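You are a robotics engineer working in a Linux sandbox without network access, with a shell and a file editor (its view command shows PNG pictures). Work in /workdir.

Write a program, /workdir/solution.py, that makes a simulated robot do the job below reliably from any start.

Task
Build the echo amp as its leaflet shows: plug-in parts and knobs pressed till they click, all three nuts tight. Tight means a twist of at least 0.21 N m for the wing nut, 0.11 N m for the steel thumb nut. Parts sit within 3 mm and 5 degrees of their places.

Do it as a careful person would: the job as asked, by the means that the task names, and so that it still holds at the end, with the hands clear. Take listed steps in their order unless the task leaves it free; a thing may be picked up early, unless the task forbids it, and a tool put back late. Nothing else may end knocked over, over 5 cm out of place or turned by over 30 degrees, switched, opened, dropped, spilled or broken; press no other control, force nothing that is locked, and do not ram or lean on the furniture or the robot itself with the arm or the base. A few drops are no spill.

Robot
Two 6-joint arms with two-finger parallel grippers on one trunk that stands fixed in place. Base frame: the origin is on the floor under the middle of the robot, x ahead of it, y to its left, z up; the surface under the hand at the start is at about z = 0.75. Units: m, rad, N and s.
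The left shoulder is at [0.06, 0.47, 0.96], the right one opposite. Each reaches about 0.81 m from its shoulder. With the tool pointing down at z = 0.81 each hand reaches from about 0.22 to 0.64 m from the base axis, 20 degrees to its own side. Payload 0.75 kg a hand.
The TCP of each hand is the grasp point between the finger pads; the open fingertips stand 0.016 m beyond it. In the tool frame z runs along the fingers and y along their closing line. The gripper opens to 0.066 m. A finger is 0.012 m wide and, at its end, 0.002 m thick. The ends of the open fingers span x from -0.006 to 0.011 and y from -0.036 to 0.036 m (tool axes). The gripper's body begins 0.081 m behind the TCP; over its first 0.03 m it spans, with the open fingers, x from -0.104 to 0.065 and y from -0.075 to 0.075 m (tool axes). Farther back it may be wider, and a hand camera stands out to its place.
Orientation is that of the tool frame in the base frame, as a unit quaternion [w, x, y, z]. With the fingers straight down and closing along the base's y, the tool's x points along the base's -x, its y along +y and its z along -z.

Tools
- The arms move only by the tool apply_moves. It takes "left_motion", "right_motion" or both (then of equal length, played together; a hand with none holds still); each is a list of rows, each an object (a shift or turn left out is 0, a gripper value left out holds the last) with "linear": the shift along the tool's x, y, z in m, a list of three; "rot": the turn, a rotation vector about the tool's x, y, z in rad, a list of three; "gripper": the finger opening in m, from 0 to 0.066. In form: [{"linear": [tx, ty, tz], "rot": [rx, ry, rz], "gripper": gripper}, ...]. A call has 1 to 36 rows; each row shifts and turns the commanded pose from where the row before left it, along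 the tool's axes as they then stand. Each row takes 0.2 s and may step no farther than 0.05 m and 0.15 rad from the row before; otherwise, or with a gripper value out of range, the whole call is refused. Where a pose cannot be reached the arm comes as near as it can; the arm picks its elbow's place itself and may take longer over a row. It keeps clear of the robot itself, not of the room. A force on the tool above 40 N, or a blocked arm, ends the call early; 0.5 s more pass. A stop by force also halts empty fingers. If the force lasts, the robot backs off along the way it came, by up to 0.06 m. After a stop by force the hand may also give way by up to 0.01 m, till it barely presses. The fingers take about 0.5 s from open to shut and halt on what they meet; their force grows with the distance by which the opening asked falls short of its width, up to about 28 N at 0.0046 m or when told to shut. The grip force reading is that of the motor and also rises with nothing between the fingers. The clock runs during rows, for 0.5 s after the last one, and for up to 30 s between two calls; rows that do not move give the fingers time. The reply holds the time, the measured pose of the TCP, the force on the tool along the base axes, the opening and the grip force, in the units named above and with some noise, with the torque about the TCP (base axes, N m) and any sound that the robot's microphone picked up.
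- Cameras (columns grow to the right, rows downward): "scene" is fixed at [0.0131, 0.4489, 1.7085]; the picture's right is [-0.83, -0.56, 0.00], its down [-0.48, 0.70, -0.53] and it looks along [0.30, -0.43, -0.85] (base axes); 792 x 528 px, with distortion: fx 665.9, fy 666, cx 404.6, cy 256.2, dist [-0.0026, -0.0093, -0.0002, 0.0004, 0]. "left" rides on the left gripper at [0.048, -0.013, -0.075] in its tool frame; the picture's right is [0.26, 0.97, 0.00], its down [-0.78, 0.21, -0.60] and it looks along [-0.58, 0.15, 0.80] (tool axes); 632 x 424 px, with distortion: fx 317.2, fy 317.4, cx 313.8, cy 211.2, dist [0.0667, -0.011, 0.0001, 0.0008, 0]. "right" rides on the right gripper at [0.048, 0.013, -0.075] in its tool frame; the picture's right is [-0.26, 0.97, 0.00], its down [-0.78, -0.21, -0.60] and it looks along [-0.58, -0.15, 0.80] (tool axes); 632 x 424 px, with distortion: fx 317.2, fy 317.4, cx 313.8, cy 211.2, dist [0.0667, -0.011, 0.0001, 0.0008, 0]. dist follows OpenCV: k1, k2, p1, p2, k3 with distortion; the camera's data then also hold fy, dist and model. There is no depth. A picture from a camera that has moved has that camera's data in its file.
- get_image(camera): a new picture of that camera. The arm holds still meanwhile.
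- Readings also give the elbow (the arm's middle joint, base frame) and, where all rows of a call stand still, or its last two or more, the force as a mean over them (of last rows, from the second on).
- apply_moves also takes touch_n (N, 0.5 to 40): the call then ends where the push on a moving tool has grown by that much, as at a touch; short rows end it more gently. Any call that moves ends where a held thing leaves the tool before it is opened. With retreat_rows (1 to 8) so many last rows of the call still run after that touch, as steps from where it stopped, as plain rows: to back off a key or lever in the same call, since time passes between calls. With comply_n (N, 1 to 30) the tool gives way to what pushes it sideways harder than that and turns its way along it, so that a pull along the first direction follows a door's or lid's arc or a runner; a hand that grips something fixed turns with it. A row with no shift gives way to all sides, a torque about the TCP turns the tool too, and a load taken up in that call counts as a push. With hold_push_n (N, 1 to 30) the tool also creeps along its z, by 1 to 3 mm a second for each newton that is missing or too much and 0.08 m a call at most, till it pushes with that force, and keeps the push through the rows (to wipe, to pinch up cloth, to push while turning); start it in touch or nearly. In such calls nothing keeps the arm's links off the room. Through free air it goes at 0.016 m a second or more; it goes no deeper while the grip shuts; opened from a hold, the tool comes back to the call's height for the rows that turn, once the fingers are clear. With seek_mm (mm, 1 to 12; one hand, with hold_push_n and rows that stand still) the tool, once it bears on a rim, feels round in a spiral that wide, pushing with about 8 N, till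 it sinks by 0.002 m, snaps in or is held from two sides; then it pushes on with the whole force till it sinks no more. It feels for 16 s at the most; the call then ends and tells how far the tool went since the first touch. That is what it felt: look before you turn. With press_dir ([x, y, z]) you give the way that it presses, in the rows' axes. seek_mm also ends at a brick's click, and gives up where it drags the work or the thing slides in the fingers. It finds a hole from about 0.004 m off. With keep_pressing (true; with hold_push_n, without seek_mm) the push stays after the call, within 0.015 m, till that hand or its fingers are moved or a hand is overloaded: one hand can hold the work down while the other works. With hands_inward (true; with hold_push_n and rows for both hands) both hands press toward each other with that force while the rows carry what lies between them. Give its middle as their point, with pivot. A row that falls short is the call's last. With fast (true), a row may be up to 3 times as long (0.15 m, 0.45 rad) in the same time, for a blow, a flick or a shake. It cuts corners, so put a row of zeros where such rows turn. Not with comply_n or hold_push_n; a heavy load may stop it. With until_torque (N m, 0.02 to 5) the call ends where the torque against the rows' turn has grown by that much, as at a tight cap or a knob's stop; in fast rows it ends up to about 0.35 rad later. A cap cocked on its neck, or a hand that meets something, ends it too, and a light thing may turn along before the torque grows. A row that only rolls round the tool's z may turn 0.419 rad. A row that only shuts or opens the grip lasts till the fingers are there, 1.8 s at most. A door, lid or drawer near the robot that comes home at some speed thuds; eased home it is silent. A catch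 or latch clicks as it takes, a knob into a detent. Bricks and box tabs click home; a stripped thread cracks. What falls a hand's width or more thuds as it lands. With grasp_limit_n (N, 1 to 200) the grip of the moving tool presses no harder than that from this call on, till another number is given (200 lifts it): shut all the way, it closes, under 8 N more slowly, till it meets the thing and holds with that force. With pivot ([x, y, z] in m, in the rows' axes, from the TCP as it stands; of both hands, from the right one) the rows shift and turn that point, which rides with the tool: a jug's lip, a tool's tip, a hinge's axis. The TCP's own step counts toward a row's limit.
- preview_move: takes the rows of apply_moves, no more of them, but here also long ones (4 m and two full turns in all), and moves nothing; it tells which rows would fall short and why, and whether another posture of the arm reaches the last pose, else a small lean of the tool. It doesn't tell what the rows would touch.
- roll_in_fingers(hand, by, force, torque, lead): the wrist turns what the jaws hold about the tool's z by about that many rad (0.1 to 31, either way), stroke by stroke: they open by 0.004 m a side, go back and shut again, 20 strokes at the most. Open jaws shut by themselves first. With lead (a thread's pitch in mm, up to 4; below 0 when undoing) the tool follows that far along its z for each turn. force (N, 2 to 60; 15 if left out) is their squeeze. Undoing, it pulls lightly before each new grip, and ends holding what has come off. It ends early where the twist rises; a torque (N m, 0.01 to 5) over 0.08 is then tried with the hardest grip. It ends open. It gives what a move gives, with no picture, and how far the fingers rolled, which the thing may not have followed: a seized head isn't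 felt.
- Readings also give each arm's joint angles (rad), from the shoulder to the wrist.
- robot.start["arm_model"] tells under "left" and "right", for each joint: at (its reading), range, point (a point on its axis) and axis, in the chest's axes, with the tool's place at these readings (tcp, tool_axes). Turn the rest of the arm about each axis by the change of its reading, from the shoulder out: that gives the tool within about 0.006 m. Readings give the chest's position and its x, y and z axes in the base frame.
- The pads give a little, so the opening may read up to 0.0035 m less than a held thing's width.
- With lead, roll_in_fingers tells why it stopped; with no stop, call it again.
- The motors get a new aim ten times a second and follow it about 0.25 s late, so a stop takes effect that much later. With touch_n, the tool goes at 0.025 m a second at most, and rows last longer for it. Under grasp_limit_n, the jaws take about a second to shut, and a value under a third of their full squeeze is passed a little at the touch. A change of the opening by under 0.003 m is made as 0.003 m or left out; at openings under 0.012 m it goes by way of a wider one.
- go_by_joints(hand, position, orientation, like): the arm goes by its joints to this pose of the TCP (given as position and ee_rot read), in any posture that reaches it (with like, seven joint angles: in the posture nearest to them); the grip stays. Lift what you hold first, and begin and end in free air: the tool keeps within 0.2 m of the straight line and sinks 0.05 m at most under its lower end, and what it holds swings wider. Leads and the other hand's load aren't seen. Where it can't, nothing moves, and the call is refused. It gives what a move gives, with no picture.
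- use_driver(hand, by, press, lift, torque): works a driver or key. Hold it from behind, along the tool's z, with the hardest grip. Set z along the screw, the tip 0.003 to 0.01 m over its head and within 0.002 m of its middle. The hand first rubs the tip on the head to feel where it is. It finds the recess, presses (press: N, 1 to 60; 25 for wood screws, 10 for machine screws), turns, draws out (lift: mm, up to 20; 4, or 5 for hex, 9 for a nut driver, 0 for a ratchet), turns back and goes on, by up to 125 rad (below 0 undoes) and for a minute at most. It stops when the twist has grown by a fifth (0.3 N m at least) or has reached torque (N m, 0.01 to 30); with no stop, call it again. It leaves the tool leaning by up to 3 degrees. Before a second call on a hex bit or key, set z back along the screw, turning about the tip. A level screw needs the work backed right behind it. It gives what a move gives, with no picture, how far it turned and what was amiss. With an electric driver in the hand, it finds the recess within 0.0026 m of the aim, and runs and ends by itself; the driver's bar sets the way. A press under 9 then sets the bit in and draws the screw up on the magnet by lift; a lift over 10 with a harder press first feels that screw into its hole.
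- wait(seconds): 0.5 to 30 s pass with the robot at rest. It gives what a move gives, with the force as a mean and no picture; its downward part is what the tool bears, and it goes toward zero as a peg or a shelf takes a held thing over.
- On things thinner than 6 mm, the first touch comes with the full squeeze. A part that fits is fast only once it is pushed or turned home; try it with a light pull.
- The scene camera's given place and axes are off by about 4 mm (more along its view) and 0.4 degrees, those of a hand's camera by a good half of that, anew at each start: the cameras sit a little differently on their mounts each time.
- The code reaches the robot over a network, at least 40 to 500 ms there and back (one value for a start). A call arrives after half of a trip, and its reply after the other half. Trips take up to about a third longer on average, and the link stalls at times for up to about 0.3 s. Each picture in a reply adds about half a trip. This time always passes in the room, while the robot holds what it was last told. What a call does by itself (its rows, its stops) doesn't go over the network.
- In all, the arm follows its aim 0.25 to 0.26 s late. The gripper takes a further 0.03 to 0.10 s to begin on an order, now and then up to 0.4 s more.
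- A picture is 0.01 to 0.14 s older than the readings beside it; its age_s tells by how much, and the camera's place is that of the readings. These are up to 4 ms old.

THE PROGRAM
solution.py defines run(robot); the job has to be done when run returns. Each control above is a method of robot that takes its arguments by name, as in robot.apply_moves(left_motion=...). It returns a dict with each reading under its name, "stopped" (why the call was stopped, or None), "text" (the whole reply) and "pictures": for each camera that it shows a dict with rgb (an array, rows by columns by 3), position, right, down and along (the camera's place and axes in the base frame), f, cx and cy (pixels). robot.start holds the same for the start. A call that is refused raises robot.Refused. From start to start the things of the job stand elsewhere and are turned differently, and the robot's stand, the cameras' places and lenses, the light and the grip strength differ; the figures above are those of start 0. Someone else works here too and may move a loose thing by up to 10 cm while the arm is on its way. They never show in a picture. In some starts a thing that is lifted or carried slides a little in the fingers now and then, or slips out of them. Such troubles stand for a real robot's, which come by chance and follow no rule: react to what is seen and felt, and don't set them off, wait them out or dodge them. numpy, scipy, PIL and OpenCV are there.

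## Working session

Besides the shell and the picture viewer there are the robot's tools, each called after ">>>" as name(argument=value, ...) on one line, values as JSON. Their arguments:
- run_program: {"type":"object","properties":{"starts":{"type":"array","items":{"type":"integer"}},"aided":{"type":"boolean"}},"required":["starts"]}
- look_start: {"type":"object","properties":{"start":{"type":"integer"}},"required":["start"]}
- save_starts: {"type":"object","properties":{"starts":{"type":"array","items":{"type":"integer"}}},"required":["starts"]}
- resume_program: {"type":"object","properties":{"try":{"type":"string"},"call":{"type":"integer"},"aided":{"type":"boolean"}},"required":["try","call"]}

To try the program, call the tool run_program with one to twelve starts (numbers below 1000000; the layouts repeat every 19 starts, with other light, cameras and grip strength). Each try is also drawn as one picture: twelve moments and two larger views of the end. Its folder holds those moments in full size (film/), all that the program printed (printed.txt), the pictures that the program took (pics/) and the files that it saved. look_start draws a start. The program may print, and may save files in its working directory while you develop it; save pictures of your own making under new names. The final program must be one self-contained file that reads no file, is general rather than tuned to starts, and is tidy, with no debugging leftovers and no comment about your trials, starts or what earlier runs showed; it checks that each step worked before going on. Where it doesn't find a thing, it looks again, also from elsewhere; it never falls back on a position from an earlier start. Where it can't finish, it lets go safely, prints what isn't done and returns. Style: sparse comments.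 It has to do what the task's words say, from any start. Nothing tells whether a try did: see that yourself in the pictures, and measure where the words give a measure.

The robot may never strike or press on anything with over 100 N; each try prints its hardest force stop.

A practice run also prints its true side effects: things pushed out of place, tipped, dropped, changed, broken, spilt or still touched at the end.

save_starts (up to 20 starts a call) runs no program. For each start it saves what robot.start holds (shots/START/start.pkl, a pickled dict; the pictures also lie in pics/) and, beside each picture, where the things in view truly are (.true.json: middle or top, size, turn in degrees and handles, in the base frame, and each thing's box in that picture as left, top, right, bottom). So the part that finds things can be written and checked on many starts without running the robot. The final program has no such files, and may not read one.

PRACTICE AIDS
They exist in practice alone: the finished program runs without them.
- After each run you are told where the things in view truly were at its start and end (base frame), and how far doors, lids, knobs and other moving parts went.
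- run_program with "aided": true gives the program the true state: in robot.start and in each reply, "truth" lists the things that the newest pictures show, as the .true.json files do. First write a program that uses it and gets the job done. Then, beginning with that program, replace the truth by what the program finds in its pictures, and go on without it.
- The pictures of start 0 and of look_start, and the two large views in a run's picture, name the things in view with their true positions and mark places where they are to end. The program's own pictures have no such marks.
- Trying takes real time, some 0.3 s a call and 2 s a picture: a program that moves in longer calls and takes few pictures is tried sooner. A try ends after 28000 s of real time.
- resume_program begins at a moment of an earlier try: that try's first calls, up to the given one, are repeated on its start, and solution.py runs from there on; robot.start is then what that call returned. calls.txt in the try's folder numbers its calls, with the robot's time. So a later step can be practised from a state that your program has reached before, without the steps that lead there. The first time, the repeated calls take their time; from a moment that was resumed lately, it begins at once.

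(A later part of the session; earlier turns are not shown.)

```bash
cd /workdir/dev; cat src/p5_arm.py src/p6_room.py; cat devkit.py
```

```text
# ---------------------------------------------------------------- the arms

UPPER_ARM = np.array([59.55, 0.0, 300.0])
FOREARM, HAND_LENGTH = 300.0, 199.7
LOWEST = np.array([-3.0, -1.7, 0.0, -3.0, 0.25, -3.0])
HIGHEST = np.array([3.0, 1.2, 3.05, 3.0, 2.17, 3.0])
STRETCH = norm(UPPER_ARM) + FOREARM
WOBBLE = spread(0.25, 0.06)
HOP = 12.0
SWAY = 0.02
# A joint trails its aim by the sag, and by the friction band against its motion.
SAG = np.array([0, -18, -8, 0, 0, 0]) * 1e-3
BAND = np.array([2.5, 14, 9, 5, 5, 4]) * 1e-3
STIFFNESS = np.array([43, 265, 106, 10.4, 37, 10.4]) * 1e3


def chain(q):
    """Tool poses from the shoulder for joint angles (..., 6), with the joints' points and axes."""
    waist = about(Z, q[..., 0])
    fore = waist @ about(Y, q[..., 1] + q[..., 2])
    rolled = fore @ about(Z, q[..., 3])
    hand = rolled @ about(Y, q[..., 4]) @ about(Z, q[..., 5])
    elbow = waist @ about(Y, q[..., 1]) @ UPPER_ARM
    wrist = elbow + FOREARM * fore[..., Z]
    points = np.stack([0 * elbow, 0 * elbow, elbow, wrist, wrist, wrist], -2)
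    axes = np.stack([waist[..., Z], waist[..., Y], waist[..., Y], fore[..., Z], rolled[..., Y], hand[..., Z]], -2)
    return pose(wrist + HAND_LENGTH * hand[..., Z], hand), points, axes


def joints_for(T):
    """Joint angles for tool poses from the shoulder, and the reach to spare (below 0: out of reach)."""
    wrist = T[..., :3, 3] - HAND_LENGTH * T[..., :3, Z]
    upper, bend = norm(UPPER_ARM), np.arctan2(UPPER_ARM[X], UPPER_ARM[Z])
    elbow = np.arccos(np.clip((norm(wrist) ** 2 - upper ** 2 - FOREARM ** 2) / (2 * upper * FOREARM), -1, 1))
    waist = np.arctan2(wrist[..., Y], wrist[..., X])
    shoulder = np.arctan2(norm(wrist[..., :2]), wrist[..., Z]) - bend
    shoulder = shoulder - np.arctan2(FOREARM * np.sin(elbow), upper + FOREARM * np.cos(elbow))
    M = np.swapaxes(about(Z, waist) @ about(Y, shoulder + elbow + bend), -1, -2) @ T[..., :3, :3]
    q = np.stack([waist, shoulder, elbow + bend, np.arctan2(M[..., 1, 2], M[..., 0, 2]),
                  np.arccos(np.clip(M[..., 2, 2], -1, 1)), np.arctan2(M[..., 2, 1], -M[..., 2, 0])], -1)
    return q, np.minimum(STRETCH - norm(wrist), 200 * np.minimum(q - LOWEST, HIGHEST - q).min(-1))


def camera_pose(picture):
    u, _, vt = np.linalg.svd(np.array([picture[k] for k in ("right", "down", "along")], float).T)
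    return pose(1000 * np.array(picture["position"], float), u @ vt)


class Arm(Frame):
    """An arm as the frame of its tool. Its state: joint offsets, joint sag and what those leave unexplained."""

    def __init__(self, robot, kalman, name):
        self.robot, self.kalman, self.name, self.parent = robot, kalman, name, None
        start = robot.start
        model, chest = start["arm_model"][name], 1000 * np.array(start["chest position"])
        self.shoulder = 1000 * np.array(model["point"][1]) + chest.round()
        self.signs = np.array([-1, 1, 1, -1, 1, -1]) if name == "left" else np.ones(6)
        self.state = np.zeros(18)
        sag = np.array([0, 0.08, 0.2, 0.5, 0.5, 0]) * DEG
        self.slot = kalman.add(self, block_diag(np.eye(6) * (1.5 * DEG) ** 2, np.diag(sag ** 2), WOBBLE))
        self.held, self.hold, self.load, self.opening, self.heard, self.parked = None, None, 0.0, 66.0, "", False
        self.read, self.q, self.lead, self.offset, self.gain = None, None, np.zeros(6), np.zeros(6), (1, 1, 1)
        self.take_in(start)
        self.read = pose(1000 * np.array(model["tcp"]) + chest.round(), Rotation.from_matrix(
            np.array(model["tool_axes"]).T).as_matrix())
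        self.mount = inverse(self.read) @ camera_pose(start["pictures"][name])
        self.aim = self.exact_joints()
        self.camera = Frame(kalman, self, self.mount, spread(2.5, 0.25))
        self.refresh()

    def take_in(self, reply):
        w, x, y, z = reply[f"{self.name}_ee_rot"]
        self.reply = reply
        self.q = np.array(reply[f"{self.name}_joint angles"])[[0, 1, 3, 4, 5, 6]] * self.signs
        self.gap = 1000 * reply[f"{self.name}_finger_gap"]
        self.force = np.array(reply[f"{self.name}_contact_force"])
        self.moved_to(pose(1000 * np.array(reply[f"{self.name}_position"]), Rotation.from_quat([x, y, z, w]).as_matrix()))

    def moved_to(self, read):
        if self.read is not None:
            step = twist_between(self.read, read)
            self.forget(norm(step[:3]) / 150 + norm(step[3:]) / 1.5)
        self.read = read
        self.refresh()

    def forget(self, amount):
        kept, last = np.exp(-amount), slice(self.slot.stop - 6, self.slot.stop)
        self.state[12:] *= kept
        self.kalman.cov[last] *= kept
        self.kalman.cov[:, last] *= kept
        self.kalman.cov[last, last] += (1 - kept ** 2) * WOBBLE

    def torques(self, q):
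        T, points, axes = chain(q)
        masses = [(points[2], 9, 2), (points[3], 6, 3), (apply(T, (-20, 0, -85)), 6, 6), (T[:3, 3], self.load, 6)]
        return sum(weight / 1000 * (axes * np.cross(at - points, -UP)).sum(1) * (np.arange(6) < carriers)
                   for at, weight, carriers in masses)

    def bend(self, q):
        return self.state[:6] + self.state[6:12] * self.torques(q)

    def twists(self, q):
        T, points, axes = chain(q)
        return np.c_[np.cross(axes, T[:3, 3] - points), axes].T

    def refresh(self):
        unread = inverse(chain(self.q)[0]) @ shifted(self.read, -self.shoulder)
        self.local = nudged(shifted(chain(self.q + self.bend(self.q))[0] @ unread, self.shoulder), self.state[12:])

    def jacobian(self):
        J, twists = np.zeros((6, len(self.kalman.cov))), self.twists(self.q + self.bend(self.q))
        J[:, self.slot] = np.c_[twists, twists * self.torques(self.q), np.eye(6)]
        return J

    def correct(self, step):
        self.state += step
        self.refresh()

    def exact_joints(self):
        """The joint readings, made finer by the pose reading."""
        weight = np.r_[np.full(3, 1 / 0.04), np.full(3, 1 / 6e-4)]
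        J = self.twists(self.q) * weight[:, None]
        miss = twist_between(shifted(chain(self.q)[0], self.shoulder), self.read) * weight
        return self.q + np.linalg.solve(J.T @ J + np.eye(6) / 3e-4 ** 2, J.T @ miss)

    def spare_reach(self, T):
        return joints_for(shifted(T, -self.shoulder))[1]

    def joints(self, T):
        """The joint readings at which the tool truly has this pose."""
        q = joints_for(shifted(nudged(T, -self.state[12:]), -self.shoulder))[0]
        return q - self.bend(q)

    def trail(self, motion):
        return SAG + BAND * np.tanh(motion / 0.006) + self.lean_on(self.load * UP, self.place)

    def call(self, control, **arguments):
        reply = getattr(self.robot, control)(**arguments)
        self.take_in(reply)
        self.heard += "".join(line for line in reply["text"].splitlines() if line.startswith("heard"))
        if reply["stopped"] or "out of reach" in reply["text"]:
            self.aim, self.lead = self.exact_joints(), np.zeros(6)
        if reply["stopped"]:
            raise Stopped(reply["stopped"])

    def follow(self, path, opening=None):
        """Plays joint aims as rows, one after another."""
        aims = [self.aim]
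        for q in path:
            fine = chain(np.linspace(aims[-1], q, 21))[0]
            shift, swing = norm(np.diff(fine[:, :3, 3], axis=0)), norm(np.diff(fine[:, :3, :3], axis=0)).max(1)
            count = int(max(20 * shift.max() / 46, 20 * swing.max() / 0.12, np.abs(q - aims[-1]).max() / 0.14)) + 1
            aims += list(np.linspace(aims[-1], q, count + 1)[1:])
        poses = chain(np.array(aims))[0]
        steps = [inverse(a) @ b for a, b in zip(poses, poses[1:])]
        self.opening = self.opening if opening is None else opening
        rows = [{"linear": (s[:3, 3] / 1000).tolist(), "rot": turn_vector(s[:3, :3]).tolist(),
                 "gripper": float(self.opening) / 1000} for s in steps]
        for k in range(0, len(rows), 36):
            self.aim = aims[min(k + 36, len(rows))]
            self.call("apply_moves", **{f"{self.name}_motion": rows[k:k + 36]})

    def grip(self, opening):
        try:
            self.follow([self.aim], opening)
        except Stopped:
            self.follow([self.aim], opening)

    def line(self, A, B, pace=25.0):
        """Joint angles along a straight way from one true pose to another."""
        step = twist_between(A, B)
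        count = int(max(norm(step[:3]) / pace, norm(step[3:]) / 0.1)) + 1
        return [self.joints(nudged(A, step * (k + 1) / count)) for k in range(count)]

    def go(self, q):
        """One smooth move of the joints to these aims."""
        T = shifted(chain(q)[0], self.shoulder)
        x, y, z, w = Rotation.from_matrix(T[:3, :3]).as_quat()
        before, self.aim = self.aim, q
        try:
            self.call("go_by_joints", hand=self.name, position=(T[:3, 3] / 1000).tolist(),
                      orientation=[w, x, y, z], like=np.insert(q * self.signs, 2, 0).tolist())
        except self.robot.Refused:
            self.aim = before
            self.follow([q, q])

    def reach(self, T):
        q = self.joints(T)
        self.go(q + self.lead + self.trail(q - self.exact_joints()))

    def land(self, T):
        """Comes down to T from a hop in which all joints move. They trail alike each time, so it learns."""
        q = self.joints(T)
        J = (lever(T[:3, 3], apply(T, PINCH)) @ self.twists(q))[:3]
        sway = np.r_[1, -np.linalg.solve(J[:, 1:4], J[:, 0]), 0, 2.5]
        size = self.held.shape.radius if self.held else 1
        up = self.joints(raised(T, HOP)) + SWAY * sway * min(1, 3.2 / np.abs(sway).max(), 80 / size)
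        self.go(up + self.lead + self.trail(up - q))
        self.offset = self.lead + self.trail(q - up)
        self.go(q + self.offset)
        self.lead = np.clip(self.lead + 0.5 * np.clip(q - self.exact_joints(), -0.006, 0.006), -0.012, 0.012)

    def sink(self, depth):
        """Goes on straight down after a landing."""
        q = self.aim - self.offset
        self.go(joints_for(raised(chain(q)[0], -depth))[0] + self.offset)

    def lean_on(self, force, point):
        """Leads the joints so that the tool, where it stands, bears on this point with this force."""
        wrench = np.r_[force, np.cross(point - self.place, force)]
        return self.twists(self.q).T @ wrench / STIFFNESS

    def rise(self, height):
        start, short = self.T, 0.0
        for _ in range(int(height / 40) + 4):
            if self.place[Z] > start[Z, 3] + height - 3:
                return
            part = min(height, self.place[Z] - start[Z, 3] + 40)
            self.reach(raised(start, part + short))
            short = np.clip(short + start[Z, 3] + part - self.place[Z], 0, 15)

    def twist(self, angle, pace, limit=np.inf):
        """Rolls in steps, by this angle or up to a torque. The joint is a spring: its lag tells the torque at each step."""
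        start, turned, torques = self.aim, 0.0, [0.0]
        while turned < angle and torques[-1] < limit:
            turned = min(turned + (pace if torques[-1] < 0.7 * limit else 0.13), angle)
            self.go(start + turned * np.eye(6)[5])
            torques.append((self.aim - self.exact_joints())[5] * STIFFNESS[5] / 1000)
        return np.array(torques[1:])

    def picture(self):
        picture = self.robot.get_image(camera=self.name)["pictures"][self.name]
        self.moved_to(camera_pose(picture) @ inverse(self.mount))
        return picture


# ---------------------------------------------------------------- room to move

def skin(near, far, pace):
    """Points on the sides of a frustum between two rectangles (z, x from, x to, y from, y to)."""
    points = []
    for z, x0, x1, y0, y1 in np.linspace(near, far, int(abs(far[0] - near[0]) / pace) + 2):
        points += [(x, y, z) for x in np.linspace(x0, x1, int((x1 - x0) / pace) + 2) for y in (y0, y1)]
        points += [(x, y, z) for y in np.linspace(y0, y1, int((y1 - y0) / pace) + 2)[1:-1] for x in (x0, x1)]
    return np.array(points)


def block(x0, x1, y0, y1, z0, z1, pace=11):
    axes = [np.linspace(a, b, int((b - a) / pace) + 2) for a, b in ((x0, x1), (y0, y1))]
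    return np.r_[[(x, y, z1) for x in axes[0] for y in axes[1]], skin((z0, x0, x1, y0, y1), (z1, x0, x1, y0, y1), 22)]


TIP_POINTS = skin((16, -3, 9, 0, 2.3), (-15, -13, 16, 0, 15.5), 3.5)
SHANK_POINTS = np.r_[skin(FINGER[1], FINGER[2], 7), skin(FINGER[2], FINGER[3], 12)]
BODY_POINTS = np.r_[block(-20, 32, -75, 75, -110, -78), block(40, 66, -27, 27, -95, -68),
                    block(-104, -60, -22, 22, -135, -88), block(-40, 40, -40, 40, -230, -110, 40)]
TRUNK = ((120, -600, 600), (155, -600, -340), (155, 340, 600))
TIGHT, EASY, WIDE = (1, 3, 7), (4, 8, 14), (14, 14, 22)


class Room:
    """A height map of the table and what stands on it, also grown sideways by some margins."""

    CORNER, SIZE = np.array([100, -900]), (850, 1700)

    def __init__(self, ground, bodies):
        self.maps = {0: ground.copy()}
        for x, y0, y1 in TRUNK:
            self.stamp(self.maps[0], np.array([(0, y0, 1100), (x, y0, 1100), (x, y1, 1100), (0, y1, 1100)]))
        for shape, T in bodies:
            for hull in shape.hulls:
                self.stamp(self.maps[0], apply(T, hull))
        grown = self.maps[0]
        for margin in range(1, max(WIDE) + 1):
            grown = cv2.dilate(grown, cv2.getStructuringElement(cv2.MORPH_CROSS if margin % 2 == 0 else cv2.MORPH_RECT, (3, 3)))
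            if margin in TIGHT + EASY + WIDE:
                self.maps[margin] = grown

    @classmethod
    def stamp(cls, heights, points):
        cells = np.clip((points[:, :2] - cls.CORNER).round().astype(np.int32), 0, np.array(cls.SIZE) - 1)
        low, high = cells.min(0), cells.max(0) + 1
        mask = np.zeros(high - low, np.uint8)
        cv2.fillConvexPoly(mask, cv2.convexHull(np.ascontiguousarray((cells - low)[:, ::-1])), 1)
        patch = heights[low[0]:high[0], low[1]:high[1]]
        np.maximum(patch, mask * np.float32(points[:, Z].max()), out=patch)

    @classmethod
    def cells(cls, points):
        return tuple(np.clip((points[..., k] - cls.CORNER[k] + 0.5).astype(np.int32), 0, cls.SIZE[k] - 1) for k in (X, Y))

    def above(self, poses, points, margin):
        """For each pose, how far the lowest of its points stays above the map."""
        points = placed(poses.astype(np.float32), points.astype(np.float32))
        return (points[..., Z] - self.maps[margin][self.cells(points)]).min(1)

    def clearance(self, poses, opening, margins):
        """For each tool pose, how far the hand could still sink."""
        least = self.above(poses, BODY_POINTS, margins[2]) - margins[2]
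        for side in (-1, 1):
            fingers = shifted(poses, side * np.reshape(opening, (-1, 1)) / 2 * poses[:, :3, Y])
            for points, margin, spare in ((TIP_POINTS, margins[0], -1.5), (SHANK_POINTS, margins[1], margins[1])):
                least = np.minimum(least, self.above(fingers, points * (1, side, 1), margin) - spare)
        return least

    def free_radius(self, points):
        """How far these points are from the nearest thing or table edge."""
        radii = cv2.distanceTransform((self.maps[0] == TABLE_Z).astype(np.uint8), cv2.DIST_L2, 3)
        return radii[self.cells(points)]

    def opening(self, T, grip):
        """The widest handy opening for a grip with the tool at T."""
        for slack, margins in ((9, EASY), (7, EASY), (5, EASY), (5, TIGHT), (4, TIGHT), (3, TIGHT)):
            opening = opening_for(grip.width, min(slack, grip.slack))
            if self.clearance(T[None], opening, margins)[0] >= 0:
                break
        return opening


def opening_for(width, slack):
    return np.minimum(66.0, width + 2 * slack)


def grasp_costs(room, arm, poses, widths, lean_cost):
    """How awkward each tool pose is for this arm; infinite where it is out of reach or room."""
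    shape, poses = poses.shape[:-2], poses.reshape(-1, 4, 4)
    widths, lean = np.broadcast_to(widths, shape).ravel(), np.pi - tilt_of(poses)
    cost = np.full(len(poses), np.inf)
    left = np.nonzero((lean < 56 * DEG) & (np.abs(poses[:, Z, Y]) < 0.15))[0]
    spare = np.minimum(arm.spare_reach(poses[left]), arm.spare_reach(raised(poses[left], 40)) + 2)
    left, spare = left[spare > 14], spare[spare > 14]
    cost[left] = lean_cost * (lean[left] / (16 * DEG)) ** 2 + 2 * np.maximum(1 - spare / 50, 0) ** 2
    for slack, margins, fine in ((7, EASY, 1.0), (4, EASY, 2.0), (3, TIGHT, np.inf)):
        if len(left):
            left = left[room.clearance(poses[left], opening_for(widths[left], slack), margins) < 0]
            cost[left] += fine
    return cost.reshape(shape)


def hoisted(arm, T, height, drawn_in):
    """T lifted to a height and drawn toward the shoulder as far as the reach asks, or farther."""
    T = raised(T, max(height - T[Z, 3], 0))
    wrist = apply(T, (0, 0, -HAND_LENGTH)) - arm.shoulder
    most = np.sqrt(max((STRETCH - 15) ** 2 - wrist[Z] ** 2, 1)) - drawn_in
    return shifted(T, -np.r_[unit(wrist[:2]), 0] * max(norm(wrist[:2]) - most, 0))


def route(room, arm, goal, opening, cargo):
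    """Joint angles that lead to the goal over everything; cargo holds points of what the hand carries."""
    start, best = arm.T, (-np.inf, None)
    for height, drawn_in in itertools.product((825, 855, 890, 930, 980, 1040), (0, 120)):
        A, B = hoisted(arm, start, height, drawn_in), hoisted(arm, goal, height, drawn_in)
        if min(arm.spare_reach(A), arm.spare_reach(B)) < -10:
            continue
        a, b = arm.joints(A), arm.joints(B)
        path = arm.line(start, A) + list(np.linspace(a, b, int(np.abs(b - a).max() / 0.04) + 2)) + arm.line(B, goal)
        poses = shifted(chain(np.array(path) + arm.bend(a))[0], arm.shoulder)
        away = np.minimum(*(np.maximum(norm((poses - end)[:, :2, 3]), 100 * norm((poses - end)[:, :3, :3]).max(1))
                            for end in (start, goal)))
        spare = np.inf
        for chosen, margins, rise in ((away > 20, WIDE, 22), ((away > 6) & (away <= 20), EASY, 8)):
            if chosen.any():
                spare = min(spare, room.clearance(poses[chosen], opening, margins).min() - rise)
                if len(cargo):
                    spare = min(spare, room.above(poses[chosen], cargo, margins[1]).min() - rise)
        if spare > best[0]:
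            best = spare, arm.line(start, A, 40) + [a, b] + arm.line(B, goal, 40)
        if spare > 0:
            break
    if best[0] < -15:
        raise Failed("no free way for the arm")
    return best[1]


import pickle,os,json,time,glob,io
import core
from core import *
np.set_printoptions(legacy="1.25",precision=2,suppress=True,linewidth=170)
KINDS={k.name:k for k in vars(core).values() if isinstance(k,Kind)}
ALIAS={'amplifier chassis':'chassis','amplifier hood':'hood','steel thumb nut':'thumb nut','flat fuse':'fuse','blue player module':'blue module','red radio module':'red module'}
def kind_of(n):
    n=ALIAS.get(n,n)
    return KINDS.get(n) or (KNOB if 'knob' in n else None)
def truth_pose(t):
    k=kind_of(t['name']);R=about(Z,t['yaw']*DEG)
    if t['tilt']>45: R=R@about(X,np.pi/2)
    return pose(np.array(t['centre'])*1000-R@k.shape.middle,R)
def from_truth(b,truth):
    for t in truth:
        k=kind_of(t['name'])
        if k is None: print('unknown',t['name']);continue
        T=truth_pose(t)
        if abs(T[2,3]-750)<2.5 and t['tilt']<45 or k is CHASSIS: T[2,3]=750
        b.add(k,T,np.diag(np.r_[1,1,2 if k is CHASSIS else .3,.3*DEG,.3*DEG,1*DEG]**2))
NV=[0]
def snap(b,view,arm,tag=''):
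    os.makedirs('views',exist_ok=True)
    pickle.dump(dict(tag=tag,hand=arm.name,pic=view.picture,camera=view.camera,tool=arm.T,gap=arm.gap,time=arm.reply['time'],
        things=[(t.name,t.T,getattr(t.parent,'name',None)) for t in b.things],truth=b.robot.truth),open(f'views/{NV[0]:03d}.pkl','wb'));NV[0]+=1
_vi=View.__init__
def vi(self,picture,*a,**k): _vi(self,picture,*a,**k);self.picture=picture
View.__init__=vi
_measure=World.measure;TXT=[]
def measure(self,view,arm,t,*a,**k):
    before=inverse(arm.camera.T)@t.T;t.fit=None
    ok=_measure(self,view,arm,t,*a,**k)
    d=twist_between(arm.camera.T@before,t.T)
    if t.fit and t.fit.count: TXT.append(f"|{t.name[:5]}{'' if ok else ' NO'} {t.fit.share:.2f}/{t.fit.count} {norm(d[:3]):.1f} {norm(d[3:])/DEG:.1f}")
    return ok
World.measure=measure
_view=World.view
def view(self,*a,**k): World.last=v=_view(self,*a,**k);return v
World.view=view
_look=World.look
def look(self,arm,*a,**k):
    TXT.clear();ok=_look(self,arm,*a,**k)
    print(f'  v{NV[0]} {arm.name[0]}'+''.join(TXT));snap(self,World.last,arm)
    return ok
World.look=look
_bear=World.bearings
def bearings(self,view,arm):
    import sys
    if sys._getframe(1).f_code.co_name!='lift': return _bear(self,view,arm)
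    TXT.clear();ok=_bear(self,view,arm);print(f'  v{NV[0]} {arm.name[0]}'+''.join(TXT));snap(self,view,arm);return ok
World.bearings=bearings
def note(self,view,arm,txt): print(f'  v{NV[0]} {arm.name[0]}',txt);snap(self,view,arm)
World.note=note
class P(pickle.Pickler):
    def persistent_id(s,o):
        if o is s.robot: return 'robot'
        if isinstance(o,Kind): return 'K'+o.name
        if isinstance(o,Shape):
            for k in KINDS.values():
                if k.shape is o: return 'S'+k.name
class U(pickle.Unpickler):
    def persistent_load(s,p): return s.robot if p=='robot' else KINDS[p[1:]] if p[0]=='K' else KINDS[p[1:]].shape
def save(b,name):
    for t in b.things: t.fit=None
    with open(name+'.state','wb') as f: p=P(f);p.robot=b.robot;p.dump(b)
    print('SAVED',name,'call',b.robot.calls,'t',max(a.reply['time'] for a in b.arms))
def restore(robot,path):
    with open(path,'rb') as f: u=U(f);u.robot=robot;return u.load()
class Counting:
    def __init__(s,robot,calls=0): s._r=robot;s.calls=calls;s.start=robot.start;s.Refused=robot.Refused;s.verbose=False;s.truth=None
    def __getattr__(s,n):
        f=getattr(s._r,n)
        def g(**k):
            s.calls+=1
            try: r=f(**k)
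            except s.Refused as e: print('    REFUSED',s.calls,n,e,np.round(k.get('like',0),2));raise
            if r.get('truth'): s.truth=r['truth']
            extra=[l for l in r['text'].split('\n') if l and not l.startswith(('time','left_','right_','chest','truth','stops so far','stopped in','left joints allow','right joints allow'))] if n!='get_image' else []
            if r.get('stopped') or extra: print(f'    #{s.calls} {n[:2]} t={r.get("time")}',(r.get("stopped") or '')[:90],[l[:150] for l in extra if not l.startswith('stopped (')])
            return r
        return g
def st(arm,goal=None,tag=''):
    s=f'  {tag} t={arm.reply["time"]} p={arm.place.round(1)} gap={arm.gap:.1f} gf={arm.reply[arm.name+"_gripper_force"]} F={arm.force} tq={arm.reply[arm.name+"_torque"]} lag={((arm.aim-arm.exact_joints())*1e3).round(0)}'
    if goal is not None: e=twist_between(goal,arm.T);s+=f' err={e[:3].round(1)} {(e[3:]/DEG).round(1)}'
    print(s)
_call=Arm.call
def call(self,control,**k):
    try: _call(self,control,**k)
    finally:
        r=self.reply
        with open('joints.log','ab') as f: pickle.dump(dict(hand=self.name,control=control,aim=self.aim.copy(),q=self.exact_joints(),F=self.force,tq=np.array(r[self.name+'_torque']),stop=r['stopped'],t=r['time'],T=self.T,held=getattr(self.held,'name',None),gap=self.gap),f)
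Arm.call=call
def resume(robot,run,name,calls):
    robot=Counting(robot,calls);b=restore(robot,glob.glob(f'/workdir/runs/{run}*/{name}.state')[0]);return robot,b
def one(b,k,i=0): return b.all_of(k)[i]
def rel(thing,site,tag=''):
    L=inverse(site)@thing.T;print(f'  {tag} rel {L[:3,3].round(2)} rot {(turn_vector(L[:3,:3])/DEG).round(1)}')
class Dummy:
    calls=0;Refused=Exception
def offline(run,name): return restore(Dummy(),glob.glob(f'/workdir/runs/{run}*/{name}.state')[0])
def why(b,thing,T,arms=None,top=4):
    k=thing.kind;room=b.room([thing]);rows=[]
    for arm in arms or b.arms:
        for g,(G,w) in enumerate(zip(k.tools,k.widths)):
            P=T@k.turns@G;c=grasp_costs(room,arm,P,w,1.);sp=np.minimum(arm.spare_reach(P),arm.spare_reach(raised(P,40))+2);o=opening_for(w,3)
            for i in range(len(P)):
                p=P[i:i+1]
                if sp[i]>-10 and tilt_of(p[0])>124*DEG and abs(p[0,2,1])<.15:
                    cl=[room.above(p,BODY_POINTS,7)[0]-7]+[room.above(p,np.r_[x+(0,o/2,0),(x+(0,o/2,0))*(1,-1,1)],m)[0] for x,m in((TIP_POINTS,1),(SHANK_POINTS,3))]
                    rows.append((min(min(cl),sp[i]-14),f'     {arm.name[0]} g{g} w{w} lean {180-tilt_of(p[0])/DEG:.0f} cost {c[i]:.1f} spare {sp[i]:.0f} body/tip/shank {np.round(cl)}'))
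    for _,r in sorted(rows,reverse=True)[:top]: print(r)
def wall(b,x): Room.stamp(b.ground,np.array([(xx,y,1500) for xx in (x,950) for y in (-900,800)]))

_plan=Bench.plan
def plan(self,thing,site):
    t0=time.time();arm,g,tu,stop=r=_plan(self,thing,site);G=thing.T@tu@thing.kind.tools[g]
    print('PLAN',thing.name,arm.name,'grip',g,thing.kind.widths[g],'tilt',round(180-tilt_of(G)/DEG),'at',thing.place.round(),'stop',None if stop is None else (stop[:3,3].round(),round(tilt_of(stop)/DEG)),f'cost {self.total:.1f} {time.time()-t0:.1f}s');return r
Bench.plan=plan

def keep(self,shots):
    pack=lambda p: dict(p,rgb=cv2.imencode('.png',p['rgb'])[1])
    start=dict(self.robot.start);start['pictures']={k:pack(p) for k,p in start['pictures'].items()}
    log=[dict(hand=a.name,reply={k:v for k,v in r.items() if k not in('pictures','text')},pic=pack(p),truth=[]) for a,r,p in shots]
    pickle.dump((start,log),open(f'tour{self.tours}.pkl','wb'))
Job.keep=keep

import sys,traceback,builtins
OUT=sys.stdout;SUM=[];NS=[0]
def where(e): return ' < '.join(f'{f.name}:{f.lineno}' for f in traceback.extract_tb(e.__traceback__)[::-1] if f.filename.endswith('core.py'))
_fill=Job.fill
def fill(self,site):
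    i=self.sites.index(site)+2;save(self,f's{i}_{NS[0]}');print('=====',i,site.kind.name);self.step=i;_fill(self,site)
Job.fill=fill
_work=Job.work
def work(self):
    try:
        if getattr(self,'skip',False):
            self.skip=False
            for site in self.undone(): self.fill(site)
        else: _work(self)
    except Exception as e:
        NS[0]+=1;print('\nFAIL',repr(e),where(e));SUM.append(f'#{self.robot.calls} v{NV[0]} s{getattr(self,"step",0)} {str(e)[:55]} [{where(e)[:40]}]');save(self,f'f{NS[0]}')
        if NS[0]>=Job.most: raise KeyError('enough')
        raise
Job.work=work;Job.most=7
_mr=Job.make_room
def make_room(self): print();save(self,f's1_{NS[0]}');_mr(self)
Job.make_room=make_room
def drive(robot,state=None,skip=True):
    t=time.time();sys.stdout=open('log.txt','w',buffering=1)
    try:
        if state: robot,b=resume(robot,*state);b.skip=skip;b.measure_fingers=lambda *a:None
        else: b=Job(Counting(robot))
        if state:
            del b.measure_fingers;Job.measure_fingers=lambda *a:None
            if not skip:
                for arm in b.arms:
                    if not arm.parked: b.free(arm)
        b.build()
        for arm in b.arms: b.park(arm)
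    except Exception as e: SUM.append('CRASH '+repr(e)[:80]+where(e)[:60])
    finally: sys.stdout=OUT
    print('\n'.join(SUM[-7:]));print('undone',len(b.undone()),'wall',round((time.time()-t)/60),'cpu',round(time.process_time()))
def TRUE(b,thing):
    c=[t for t in b.robot.truth or [] if kind_of(t['name']) is thing.kind]
    if not c: return ''
    t=min(c,key=lambda t:norm(np.array(t['centre'])*1000-thing.middle));return f"T z{t['centre'][2]*1000:.1f} y{t['yaw']:.0f}"
core.TRUE=TRUE
```

```bash
cd /workdir/dev; cat src/p1_geom.py src/p2_parts.py
```

```text
"""Builds the echo amp. Lengths are in mm, angles in rad, poses are 4 x 4 matrices."""
import itertools
from collections import namedtuple
from contextlib import suppress
from operator import itemgetter

import cv2
import numpy as np
from scipy.linalg import block_diag
from scipy.spatial import ConvexHull
from scipy.spatial.transform import Rotation

DEG = np.pi / 180
X, Y, Z = 0, 1, 2
UP = np.array([0.0, 0.0, 1.0])
TABLE_Z = 750.0
HANDS = ("left", "right")
first = itemgetter(0)


class Failed(Exception):
    """A step did not work out."""


class Stopped(Failed):
    """The robot ended a move early."""


# ---------------------------------------------------------------- geometry

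def norm(v):
    return np.sqrt((np.asarray(v, float) ** 2).sum(-1))


def unit(v):
    v = np.asarray(v, float)
    return v / np.maximum(norm(v), 1e-12)[..., None]


def wrap(angle, period=2 * np.pi):
    return (angle + period / 2) % period - period / 2


def turn(vector):
    return cv2.Rodrigues(np.asarray(vector, float))[0]


def turn_vector(R):
    return Rotation.from_matrix(R).as_rotvec()


def about(axis, angle):
    angle = np.asarray(angle, float)
    i, j = (axis + 1) % 3, (axis + 2) % 3
    R = np.zeros(angle.shape + (3, 3))
    R[..., axis, axis] = 1
    R[..., i, i] = R[..., j, j] = np.cos(angle)
    R[..., j, i], R[..., i, j] = np.sin(angle), -np.sin(angle)
    return R


def skew(v):
    return np.array([[0, -v[2], v[1]], [v[2], 0, -v[0]], [-v[1], v[0], 0]])


def pose(p=(0, 0, 0), R=np.eye(3)):
    T = np.zeros(np.broadcast_shapes(np.shape(p)[:-1], np.shape(R)[:-2]) + (4, 4))
    T[..., :3, :3], T[..., :3, 3], T[..., 3, 3] = R, p, 1
    return T


def spin(angle):
    return pose(R=about(Z, angle))


def inverse(T):
    return pose(-T[:3, :3].T @ T[:3, 3], T[:3, :3].T)


def apply(T, points):
    return np.asarray(points, float) @ T[:3, :3].T + T[:3, 3]


def placed(poses, points):
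    """The points as each of the poses puts them."""
    return points @ np.swapaxes(poses[:, :3, :3], 1, 2) + poses[:, None, :3, 3]


def shifted(T, shift):
    return pose(T[..., :3, 3] + shift, T[..., :3, :3])


def raised(T, height):
    return shifted(T, height * UP)


def nudged(T, twist):
    """T shifted by twist[:3] and turned about its own origin by twist[3:], both in outer axes."""
    return pose(T[:3, 3] + twist[:3], turn(twist[3:]) @ T[:3, :3])


def twist_between(A, B):
    return np.r_[B[:3, 3] - A[:3, 3], turn_vector(B[:3, :3] @ A[:3, :3].T)]


def lever(origin, point):
    """Maps a twist about origin to the same twist about point."""
    A = np.eye(6)
    A[:3, 3:] = -skew(np.asarray(point) - origin)
    return A


def spread(shift, angle):
    """Covariance of a twist from deviations in mm and degrees."""
    return np.diag(np.r_[np.ones(3) * shift, np.ones(3) * angle * DEG] ** 2)


def yaw_of(T):
    return np.arctan2(T[1, 0], T[0, 0])


def tilt_of(T):
    return np.arccos(np.clip(T[..., 2, 2], -1, 1))


class Shape:
    """A body made of convex solids, with sample points on its edges."""

    PLANES = 8

    def __init__(self, step):
        self.step = step
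        self.solids, self.hulls, self.edges, self.drums = [], [], [], []

    def count(self, length):
        return max(1, int(round(length / self.step)))

    def line(self, a, b):
        a, b = np.array(a, float), np.array(b, float)
        n = self.count(norm(b - a))
        share = (np.arange(n)[:, None] + 0.7) / (n + 0.4)
        self.edges.append(np.c_[a + share * (b - a), np.tile(unit(b - a), (n, 1))])

    def circle(self, x, y, z, r):
        a = np.linspace(0, 2 * np.pi, max(10, self.count(2 * np.pi * r)), endpoint=False)
        c, s = np.cos(a), np.sin(a)
        self.edges.append(np.c_[x + r * c, y + r * s, z + 0 * a, -s, c, 0 * a])

    def add(self, planes, corners, colour, drum=(0, 0, 1e4, 0)):
        planes = np.array(planes, float)
        planes = planes[np.arange(self.PLANES) % len(planes)]
        corners = np.array(corners, float)
        self.solids.append((planes, drum, colour, corners.min(0), corners.max(0)))
        self.hulls.append(corners)

    def box(self, x, y, width, depth, z0, z1, colour, edges=True):
        low, high = (x - width / 2, y - depth / 2, z0), (x + width / 2, y + depth / 2, z1)
        planes = np.r_[np.c_[np.eye(3), high], -np.c_[np.eye(3), low]]
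        corners = np.array(list(itertools.product(*zip(low, high))))
        self.add(planes, corners, colour)
        for i, bit in itertools.product(range(8), (1, 2, 4)):
            if edges and not i & bit and (z1 - z0 > 0.5 or i & 1):
                self.line(corners[i], corners[i | bit])

    def drum(self, x, y, r, z0, z1, colour, bore=0, rims=(0, 1), sides=True):
        corners = [(x + r * np.cos(a), y + r * np.sin(a), z) for a in np.arange(12) * np.pi / 6 for z in (z0, z1)]
        self.add([(0, 0, 1, z1), (0, 0, -1, -z0)], corners, colour, (x, y, r, bore))
        for end in rims:
            self.circle(x, y, (z0, z1)[end], r)
        if bore:
            self.circle(x, y, z1, bore)
        if sides:
            n = self.count(z1 - z0)
            self.drums += [(x, y, z0 + (k + 0.7) / (n + 0.4) * (z1 - z0), r) for k in range(n)]

    def spot(self, x, y, r, z, colour):
        self.drum(x, y, r, z, z + 0.02, colour, rims=(1,), sides=False)

    def frame(self, x, y, width, depth, wall, z0, z1, colour):
        for s in (-1, 1):
            self.box(x + s * (width - wall) / 2, y, wall, depth, z0, z1, colour, False)
            self.box(x, y + s * (depth - wall) / 2, width, wall, z0, z1, colour, False)
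        for inset, z in itertools.product((0, wall), (z0, z1)):
            ring = [(x + i * (width / 2 - inset), y + j * (depth / 2 - inset), z)
                    for i, j in ((-1, -1), (1, -1), (1, 1), (-1, 1))]
            for k in range(4):
                self.line(ring[k - 1], ring[k])
                if z == z0 and not inset:
                    self.line(ring[k], (*ring[k][:2], z1))

    def wedge(self, corners, colour):
        planes = np.unique(ConvexHull(corners).equations.round(6), axis=0)
        self.add(planes * (1, 1, 1, -1), corners, colour)

    def done(self):
        planes, drums, colours, low, high = (np.array(a, float) for a in zip(*self.solids))
        self.planes, self.tubes, self.colours = planes, drums, colours
        self.centres, self.radii = (low + high) / 2, norm(high - low) / 2
        largest = ((high - low) * np.roll(high - low, 1, 1)).sum(1).argmax()
        self.colour, self.heart = colours[largest], self.centres[largest]
        self.low, self.high = low.min(0), high.max(0)
        self.middle, self.radius = (self.low + self.high) / 2, norm(self.high - self.low) / 2
        self.edges = np.vstack(self.edges) if self.edges else np.zeros((0, 6))
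        self.points = self.edges[::len(self.edges) // 150 + 1, :3]
        self.drums = np.array(self.drums, float).reshape(-1, 4)
        return self

    def footprint(self, margin=0.0, count=2):
        """Points round the rectangle that the upright body stands in."""
        xs, ys = (np.linspace(self.low[k] - margin, self.high[k] + margin, count) for k in (X, Y))
        return np.array([(x, y, 0) for x in xs for y in ys if x in xs[[0, -1]] or y in ys[[0, -1]]])

    def outline(self, eye):
        """Edge points and their tangents, with the drums' silhouettes as seen from eye."""
        rows = [self.edges]
        to_eye = eye[:2] - self.drums[:, :2]
        bearing = np.arctan2(to_eye[:, 1], to_eye[:, 0])
        half = np.arccos(np.minimum(self.drums[:, 3] / np.maximum(norm(to_eye), 1e-6), 1))
        for a in (bearing - half, bearing + half):
            points = self.drums[:, :3] + self.drums[:, 3:] * np.c_[np.cos(a), np.sin(a), 0 * a]
            rows.append(np.c_[points, np.tile(UP, (len(a), 1))])
        rows = np.vstack(rows)
        return rows[:, :3], rows[:, 3:]

    def cast(self, eye, rays):
        """First hits of unit rays: which rays, how far, on which solid, with which normal."""
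        offset = self.centres - eye
        along = rays @ offset.T
        i, j = np.nonzero((offset ** 2).sum(1) - along ** 2 < self.radii ** 2)
        d, planes, rows = rays[i], self.planes[j], np.arange(len(i))
        rate = np.einsum("pkc,pc->pk", planes[..., :3], d) + 1e-12
        t = (self.planes[..., 3] - self.planes[..., :3] @ eye)[j] / rate
        entries = np.where(rate < 0, t, -np.inf)
        face = entries.argmax(1)
        enter, leave = entries[rows, face], np.where(rate > 0, t, np.inf).min(1)
        normal = planes[rows, face, :3]
        start, flat = eye[:2] - self.tubes[j, :2], d[:, :2]
        a, b = (flat ** 2).sum(1) + 1e-12, (start * flat).sum(1)
        base = b * b - a * (start ** 2).sum(1)
        outer, inner = (np.sqrt(np.maximum(base + a * self.tubes[j, k] ** 2, 0)) for k in (2, 3))
        on_side = (-b - outer) / a > enter
        enter, leave = np.maximum(enter, (-b - outer) / a), np.minimum(leave, (-b + outer) / a)
        in_bore = np.abs(enter * a + b) < inner
        enter = np.where(in_bore, (-b + inner) / a, enter)
        radial = unit(np.c_[start + enter[:, None] * flat, 0 * a])
        normal = np.where(in_bore[:, None], -radial, np.where(on_side[:, None], radial, normal))
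        hit = np.nonzero((enter < leave) & (enter > 0))[0]
        hit = hit[np.lexsort((enter[hit], i[hit]))]
        hit = hit[np.diff(i[hit], prepend=-1) > 0]
        return i[hit], enter[hit], j[hit], normal[hit]


# ---------------------------------------------------------------- the kit

# Colours are red, green, blue and the finish: 1 mirrors its surroundings, -1 is rounded and shows no creases.
BENCH = (215, 202, 172, 0)
BLACK = (45, 44, 44, 0)
SLATE = (66, 66, 70, 0)
WHITE = (235, 230, 222, 0)
STEEL = (175, 175, 172, 1)
PLATE = (150, 155, 160, 1)
SILVER = (190, 192, 190, 1)
BORE = (75, 70, 55, 0)
BRASS = (190, 140, 45, 0)
COPPER = (190, 95, 35, -1)
GREEN = (52, 105, 67, 0)
POT = (55, 125, 92, 0)
BLUE = (60, 110, 210, 0)
NAVY = (52, 66, 125, 0)
RED = (205, 60, 52, 0)
BROWN = (185, 125, 60, 0)
ORANGE = (250, 160, 60, 0)
YELLOW = (225, 200, 50, 0)

POST = (-62, 30)
STUDS = [(-88, -16), (88, -16)]
SHAFTS = [(x, -46) for x in (-57, -19, 19, 57)]
SOCKETS = {"sink": (2, 18, 44.6, 18.6, BLACK), "relay": (41, 14, 19.6, 23.5, BLACK),
           "blue": (-12, -10, 11.5, 30.5, BLUE), "red": (14, -10, 11.5, 30.5, RED),
           "fuse": (39, -10, 23.6, 9.7, WHITE)}
CAP_SOCKETS = [(-40, 13), (-40, -11)]


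def chassis_shape():
    s = Shape(3.0)
    s.box(0, 0, 207, 138.6, 6.6, 7, PLATE)
    s.frame(0, 0, 200, 132, 2.4, 7, 13.1, PLATE)
    s.step = 1.5
    for i, j in itertools.product((-1, 0, 1), (-1, 1)):
        s.drum(34 + 53 * i, 30 + 22 * j, 4, 7, 17.1, WHITE)
    for i in (-1, 1):
        s.drum(34 + 53 * i, 8, 1.85, 17.1, 21.5, WHITE, rims=())
        s.drum(71 * i, -40, 1.85, 30, 34, WHITE, rims=())
    for i in (-1, 0, 1):
        s.box(71 * i, -46, 7.9, 23.9, 7, 30, WHITE)
    for x, y in STUDS:
        s.drum(x, y, 3.8, 7, 59.6, BRASS)
        s.drum(x, y, 2.45, 59.6, 72, STEEL, rims=())
    s.drum(*POST, 8.05, 7, 25, BLACK, rims=(0,))
    s.drum(*POST, 4.5, 25, 31, BLACK, rims=(), sides=False)
    s.drum(*POST, 2.85, 31, 53, STEEL, rims=())
    return s.done()


def main_shape():
    s = Shape(2.0)
    s.box(0, 0, 116, 55.8, 0, 1.6, GREEN)
    for i in (-1, 1):
        s.spot(53 * i, -22, 2.2, 1.6, SILVER)
    for x, y in CAP_SOCKETS:
        s.drum(x, y, 10.55, 1.6, 6.25, BLACK, bore=8.25)
    for x, y, width, depth, colour in SOCKETS.values():
        s.frame(x, y, width, depth, 1.95, 1.6, 6.25, colour)
    return s.done()


def tone_shape():
    s = Shape(2.0)
    s.box(0, 0, 152, 26, 0, 1.6, BROWN)
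    for i in (-1, 1):
        s.spot(71 * i, 6, 2.25, 1.6, SILVER)
    for x, _ in SHAFTS:
        s.box(x, 0, 13.5, 13.5, 1.6, 11.4, POT)
        s.drum(x, 0, 3, 11.4, 45, STEEL)
    s.box(0, 9.4, 14, 5, 1.6, 7.6, WHITE)
    return s.done()


def hood_shape():
    s = Shape(4.0)
    s.box(0, 0, 205, 137.2, 0, 54, NAVY)
    s.step = 1.5
    for x, y in SHAFTS:
        s.spot(x, y, 4.7, 54, (12, 12, 14, 1))
    for x, y in STUDS:
        s.spot(x, y, 3.55, 54, (12, 12, 14, 1))
    for i in (-1, 1):
        s.drum(42 * i, 6, 4.6, 54, 76, STEEL, rims=(0,))
    s.box(0, 6, 84, 9.2, 79.5, 88.5, STEEL, False)
    return s.done()


def ring_shape():
    s = Shape(2.0)
    s.drum(0, 0, 28, 7, 18, YELLOW)
    s.drum(0, 0, 27.9, 7.1, 21, COPPER, rims=(), sides=False)
    s.drum(0, 0, 27.1, 2.6, 24.2, COPPER, rims=(1,), sides=False)
    s.drum(0, 0, 21, 0, 26, COPPER, rims=(), sides=False)
    return s.done()


def disc_shape():
    s = Shape(1.5)
    s.drum(0, 0, 23, 0, 2, STEEL, rims=(1,), sides=False)
    s.drum(0, 0, 8, 2, 8.7, STEEL)
    s.spot(0, 0, 3.45, 8.7, BORE)
    return s.done()


def wing_shape():
    s = Shape(1.2)
    s.drum(0, 0, 6.5, 0, 9, STEEL)
    s.spot(0, 0, 3.2, 9, BORE)
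    for i in (-1, 1):
        s.box(11 * i, 0, 10, 2.4, 3, 13, STEEL)
    return s.done()


def nut_shape():
    s = Shape(1.2)
    s.drum(0, 0, 6.95, 0, 10, STEEL)
    s.spot(0, 0, 2.8, 10, BORE)
    return s.done()


def knob_shape():
    s = Shape(1.2)
    s.drum(0, 0, 9.5, 0, 14.8, BLACK)
    s.drum(0, 0, 8.6, 14.8, 16, BLACK, rims=(), sides=False)
    s.spot(0, 0, 7.55, 16, SILVER)
    return s.done()


def cap_shape():
    s = Shape(1.2)
    s.drum(0, 0, 7.9, 0.4, 25.3, NAVY)
    s.drum(0, 0, 6.9, 0, 25.95, NAVY, rims=(), sides=False)
    s.spot(0, 0, 6.0, 26, SILVER)
    return s.done()


def relay_shape():
    s = Shape(1.2)
    s.box(0, 0, 15, 18.8, 0, 16.8, ORANGE)
    return s.done()


def fuse_shape():
    s = Shape(1.2)
    s.box(0, 0, 18.8, 4.8, 0, 17, YELLOW)
    for i in (-1, 1):
        s.box(5 * i, 0, 3.2, 1.7, 17, 17.05, SILVER)
    return s.done()


def sink_shape():
    s = Shape(2.0)
    s.box(0, 0, 40, 2.9, 0, 32, STEEL)
    for x in np.linspace(-19.4, 19.4, 9):
        s.box(x, 0, 1.26, 14, 0, 32, STEEL)
    return s.done()


def module_shape(colour, chip):
    s = Shape(1.2)
    s.box(0, 0, 7.2, 25.4, 0, 7.7, BLACK)
    s.box(0, 0, 1.6, 26, 7.7, 30.5, colour)
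    s.box(0, 0, 5.4, 12, 15, 26, chip)
    return s.done()


def rack_shape():
    s = Shape(2.0)
    s.box(0, 0, 46, 46, -4, 0, SLATE)
    s.frame(0, 0, 15, 34, 3, 0, 4, SLATE)
    return s.done()


# A finger's cross sections from its tip back: z, x from and to, and its inner and outer face.
FINGER = [(16, -1.3, 7.5, 0, 2), (-15, -12.5, 15, 3, 15.1), (-45, -26, 29, 3, 27), (-78, -26, 29, 0, 30)]


def finger_shape(side, margin):
    s = Shape(1.5)
    rings = [[(x, side * u, z + margin) for x in (x0 - margin, x1 + margin) for u in (inner, outer + margin)]
             for z, x0, x1, inner, outer in FINGER]
    for near, far in zip(rings, rings[1:]):
        s.wedge(near + far, BLACK)
    for k in (0, 3):
        s.line(rings[0][k], rings[1][k])
    s.line(rings[0][0], rings[0][2])
    return s.done()


TIP = 16.0
PINCH = np.array([3.0, 0.0, 11.0])
DOWN = np.diag([-1.0, 1.0, -1.0])
YAWS = spin(np.arange(24) * np.pi / 12)
MAKESHIFT = 5.0
LEANS = (0, 8, -8, 16, -16, 24, -24, 32, -32, 40, -40, 48, -48)


Pinch = namedtuple("Pinch", "point heading width fine cant slack", defaults=(0, 0, 9))
Grip = namedtuple("Grip", "T width fine slack")


class Kind:
    """A sort of part. The perch is the height of its stand; the badge holds silver points of its top, and plain points."""

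    def __init__(self, name, shape, turns, pinches, lies=False, weight=0.0, ahead=3.0, perch=0.0, badge=None):
        self.name, self.shape, self.weight, self.perch, self.badge = name, shape, weight, perch, badge
        self.turns = spin(np.arange(turns) * 2 * np.pi / turns)
        self.rests = [np.eye(4)] + ([pose((0, 0, shape.high[Y]), about(X, np.pi / 2))] if lies else [])
        self.poses = np.concatenate([YAWS[:24 // turns]] + [YAWS @ rest for rest in self.rests[1:]])
        self.poses = shifted(self.poses, self.poses[:, :3, :3] @ shape.middle * (-1, -1, 0))
        self.grips = []

        def add(rest, pinch, flips=(0, 180), leans=LEANS):
            for flip, lean in itertools.product(flips, leans):
                R = about(Z, (pinch.heading + flip - 90) * DEG) @ DOWN @ about(X, pinch.cant * DEG) @ about(Y, lean * DEG)
                T = pose(apply(rest, pinch.point) - R @ (ahead, 0, PINCH[Z]), R)
                T = raised(T, max(0.8 - perch - apply(T, [(-2, 0, TIP), (8, 0, TIP)])[:, Z].min(), 0))
                self.grips.append(Grip(inverse(rest) @ T, pinch.width, pinch.fine, pinch.slack))

        for pinch in pinches:
            add(self.rests[0], pinch, (0, 180)[:1 + turns % 2], LEANS[:9 if lies else None])
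        for rest in self.rests[1:]:
            width, _, length = shape.high - shape.low
            add(rest, pinches[0])
            add(rest, Pinch(shape.middle, 90, length, 1), leans=LEANS[:1 if turns > 2 else None])
            for side in (-1, 1):
                add(rest, Pinch(shape.middle, side * np.arctan2(length, width) / DEG, np.hypot(width, length), MAKESHIFT))
        self.tools, self.widths, self.fines, _ = (np.array(column) for column in zip(*self.grips))

    def resting(self, T):
        """The nearest pose in which the part rests."""
        rest = spin(yaw_of(T)) @ max(self.rests, key=lambda rest: rest[Z, :3] @ T[Z, :3])
        return shifted(rest, (*(apply(T, self.shape.middle) - apply(rest, self.shape.middle))[:2], TABLE_Z + self.perch))


CHASSIS = Kind("chassis", chassis_shape(), 1, [Pinch((0, -46, 22), 0, 8), Pinch((0, -46, 22), 90, 24, 1.5)])
RING = Kind("ring transformer", ring_shape(), 24, [Pinch((0, 0, 13), 0, 56)], weight=2.0)
DISC = Kind("clamp disc", disc_shape(), 24, [Pinch((0, 0, 7.8), 0, 16)])
WING = Kind("wing nut", wing_shape(), 2, [Pinch((0, 0, 8), 90, 13), Pinch((0, 0, 9), 0, 32, 2)]
            + [Pinch((0, 0, 8), 90 + off, 13, MAKESHIFT + abs(off) / 20) for off in (-42, -25, 25, 42)], ahead=1.0)
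TONE = Kind("tone board", tone_shape(), 1, [Pinch((x, 0, 8), 90, 13.5) for x in (-19, 19)], perch=1.0)
MAIN = Kind("main board", main_shape(), 1, [Pinch((14, 0, 2.5), 90, 56), Pinch((1, -20, 7.9), 0, 37.5, 4, slack=4.5)]
            + [Pinch((14, 0, -0.4), 90, 56, 0.5, cant) for cant in (-8, 8)], perch=11.0)
CAP = Kind("capacitor", cap_shape(), 24, [Pinch((0, 0, 17), 0, 16)], lies=True,
           badge=([(x, y, 26) for x in (-2, 2) for y in (-2, 2)], [(x, 7, z) for x in (-3, 3) for z in (6, 20)]))
RELAY = Kind("relay", relay_shape(), 2, [Pinch((0, 0, 12), 0, 15), Pinch((0, 0, 12), 90, 19)]
             + [Pinch((0, 0, 10), heading, 24, MAKESHIFT) for heading in (-51, 51)])
FUSE = Kind("fuse", fuse_shape(), 2, [Pinch((0, 0, 12), 0, 19), Pinch((0, 0, 12), 90, 5)], lies=True,
            badge=([(x, 0, 17) for x in (-5.6, -4.4, 4.4, 5.6)], [(x, 0, 17) for x in (-1.5, -0.5, 0.5, 1.5)]))
SINK = Kind("heat sink", sink_shape(), 2, [Pinch((0, 0, 21), 0, 40), Pinch((0, 0, 24), 90, 14)], lies=True)
MODULE_PINCHES = [Pinch((0, 0, 22), 0, 5), Pinch((0, 0, 24), 90, 24)]
BLUE_MODULE = Kind("blue module", module_shape(BLUE, BLACK), 2, MODULE_PINCHES, perch=4.0)
RED_MODULE = Kind("red module", module_shape(RED, SILVER), 2, MODULE_PINCHES, perch=4.0)
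RACK = rack_shape()
HOOD = Kind("hood", hood_shape(), 1, [Pinch((0, 6, 83), 90, 9)], weight=2.5)
NUT = Kind("thumb nut", nut_shape(), 24, [Pinch((0, 0, 6.5), 0, 14)], ahead=1.0)
KNOB = Kind("knob", knob_shape(), 24, [Pinch((0, 0, 9), 0, 19)])
# In the order in which they are looked for.
KIT = {HOOD: 1, MAIN: 1, TONE: 1, RING: 1, SINK: 1, DISC: 1, BLUE_MODULE: 1, RED_MODULE: 1, RELAY: 1, CAP: 2, FUSE: 1,
       KNOB: 4, WING: 1, NUT: 2}
```

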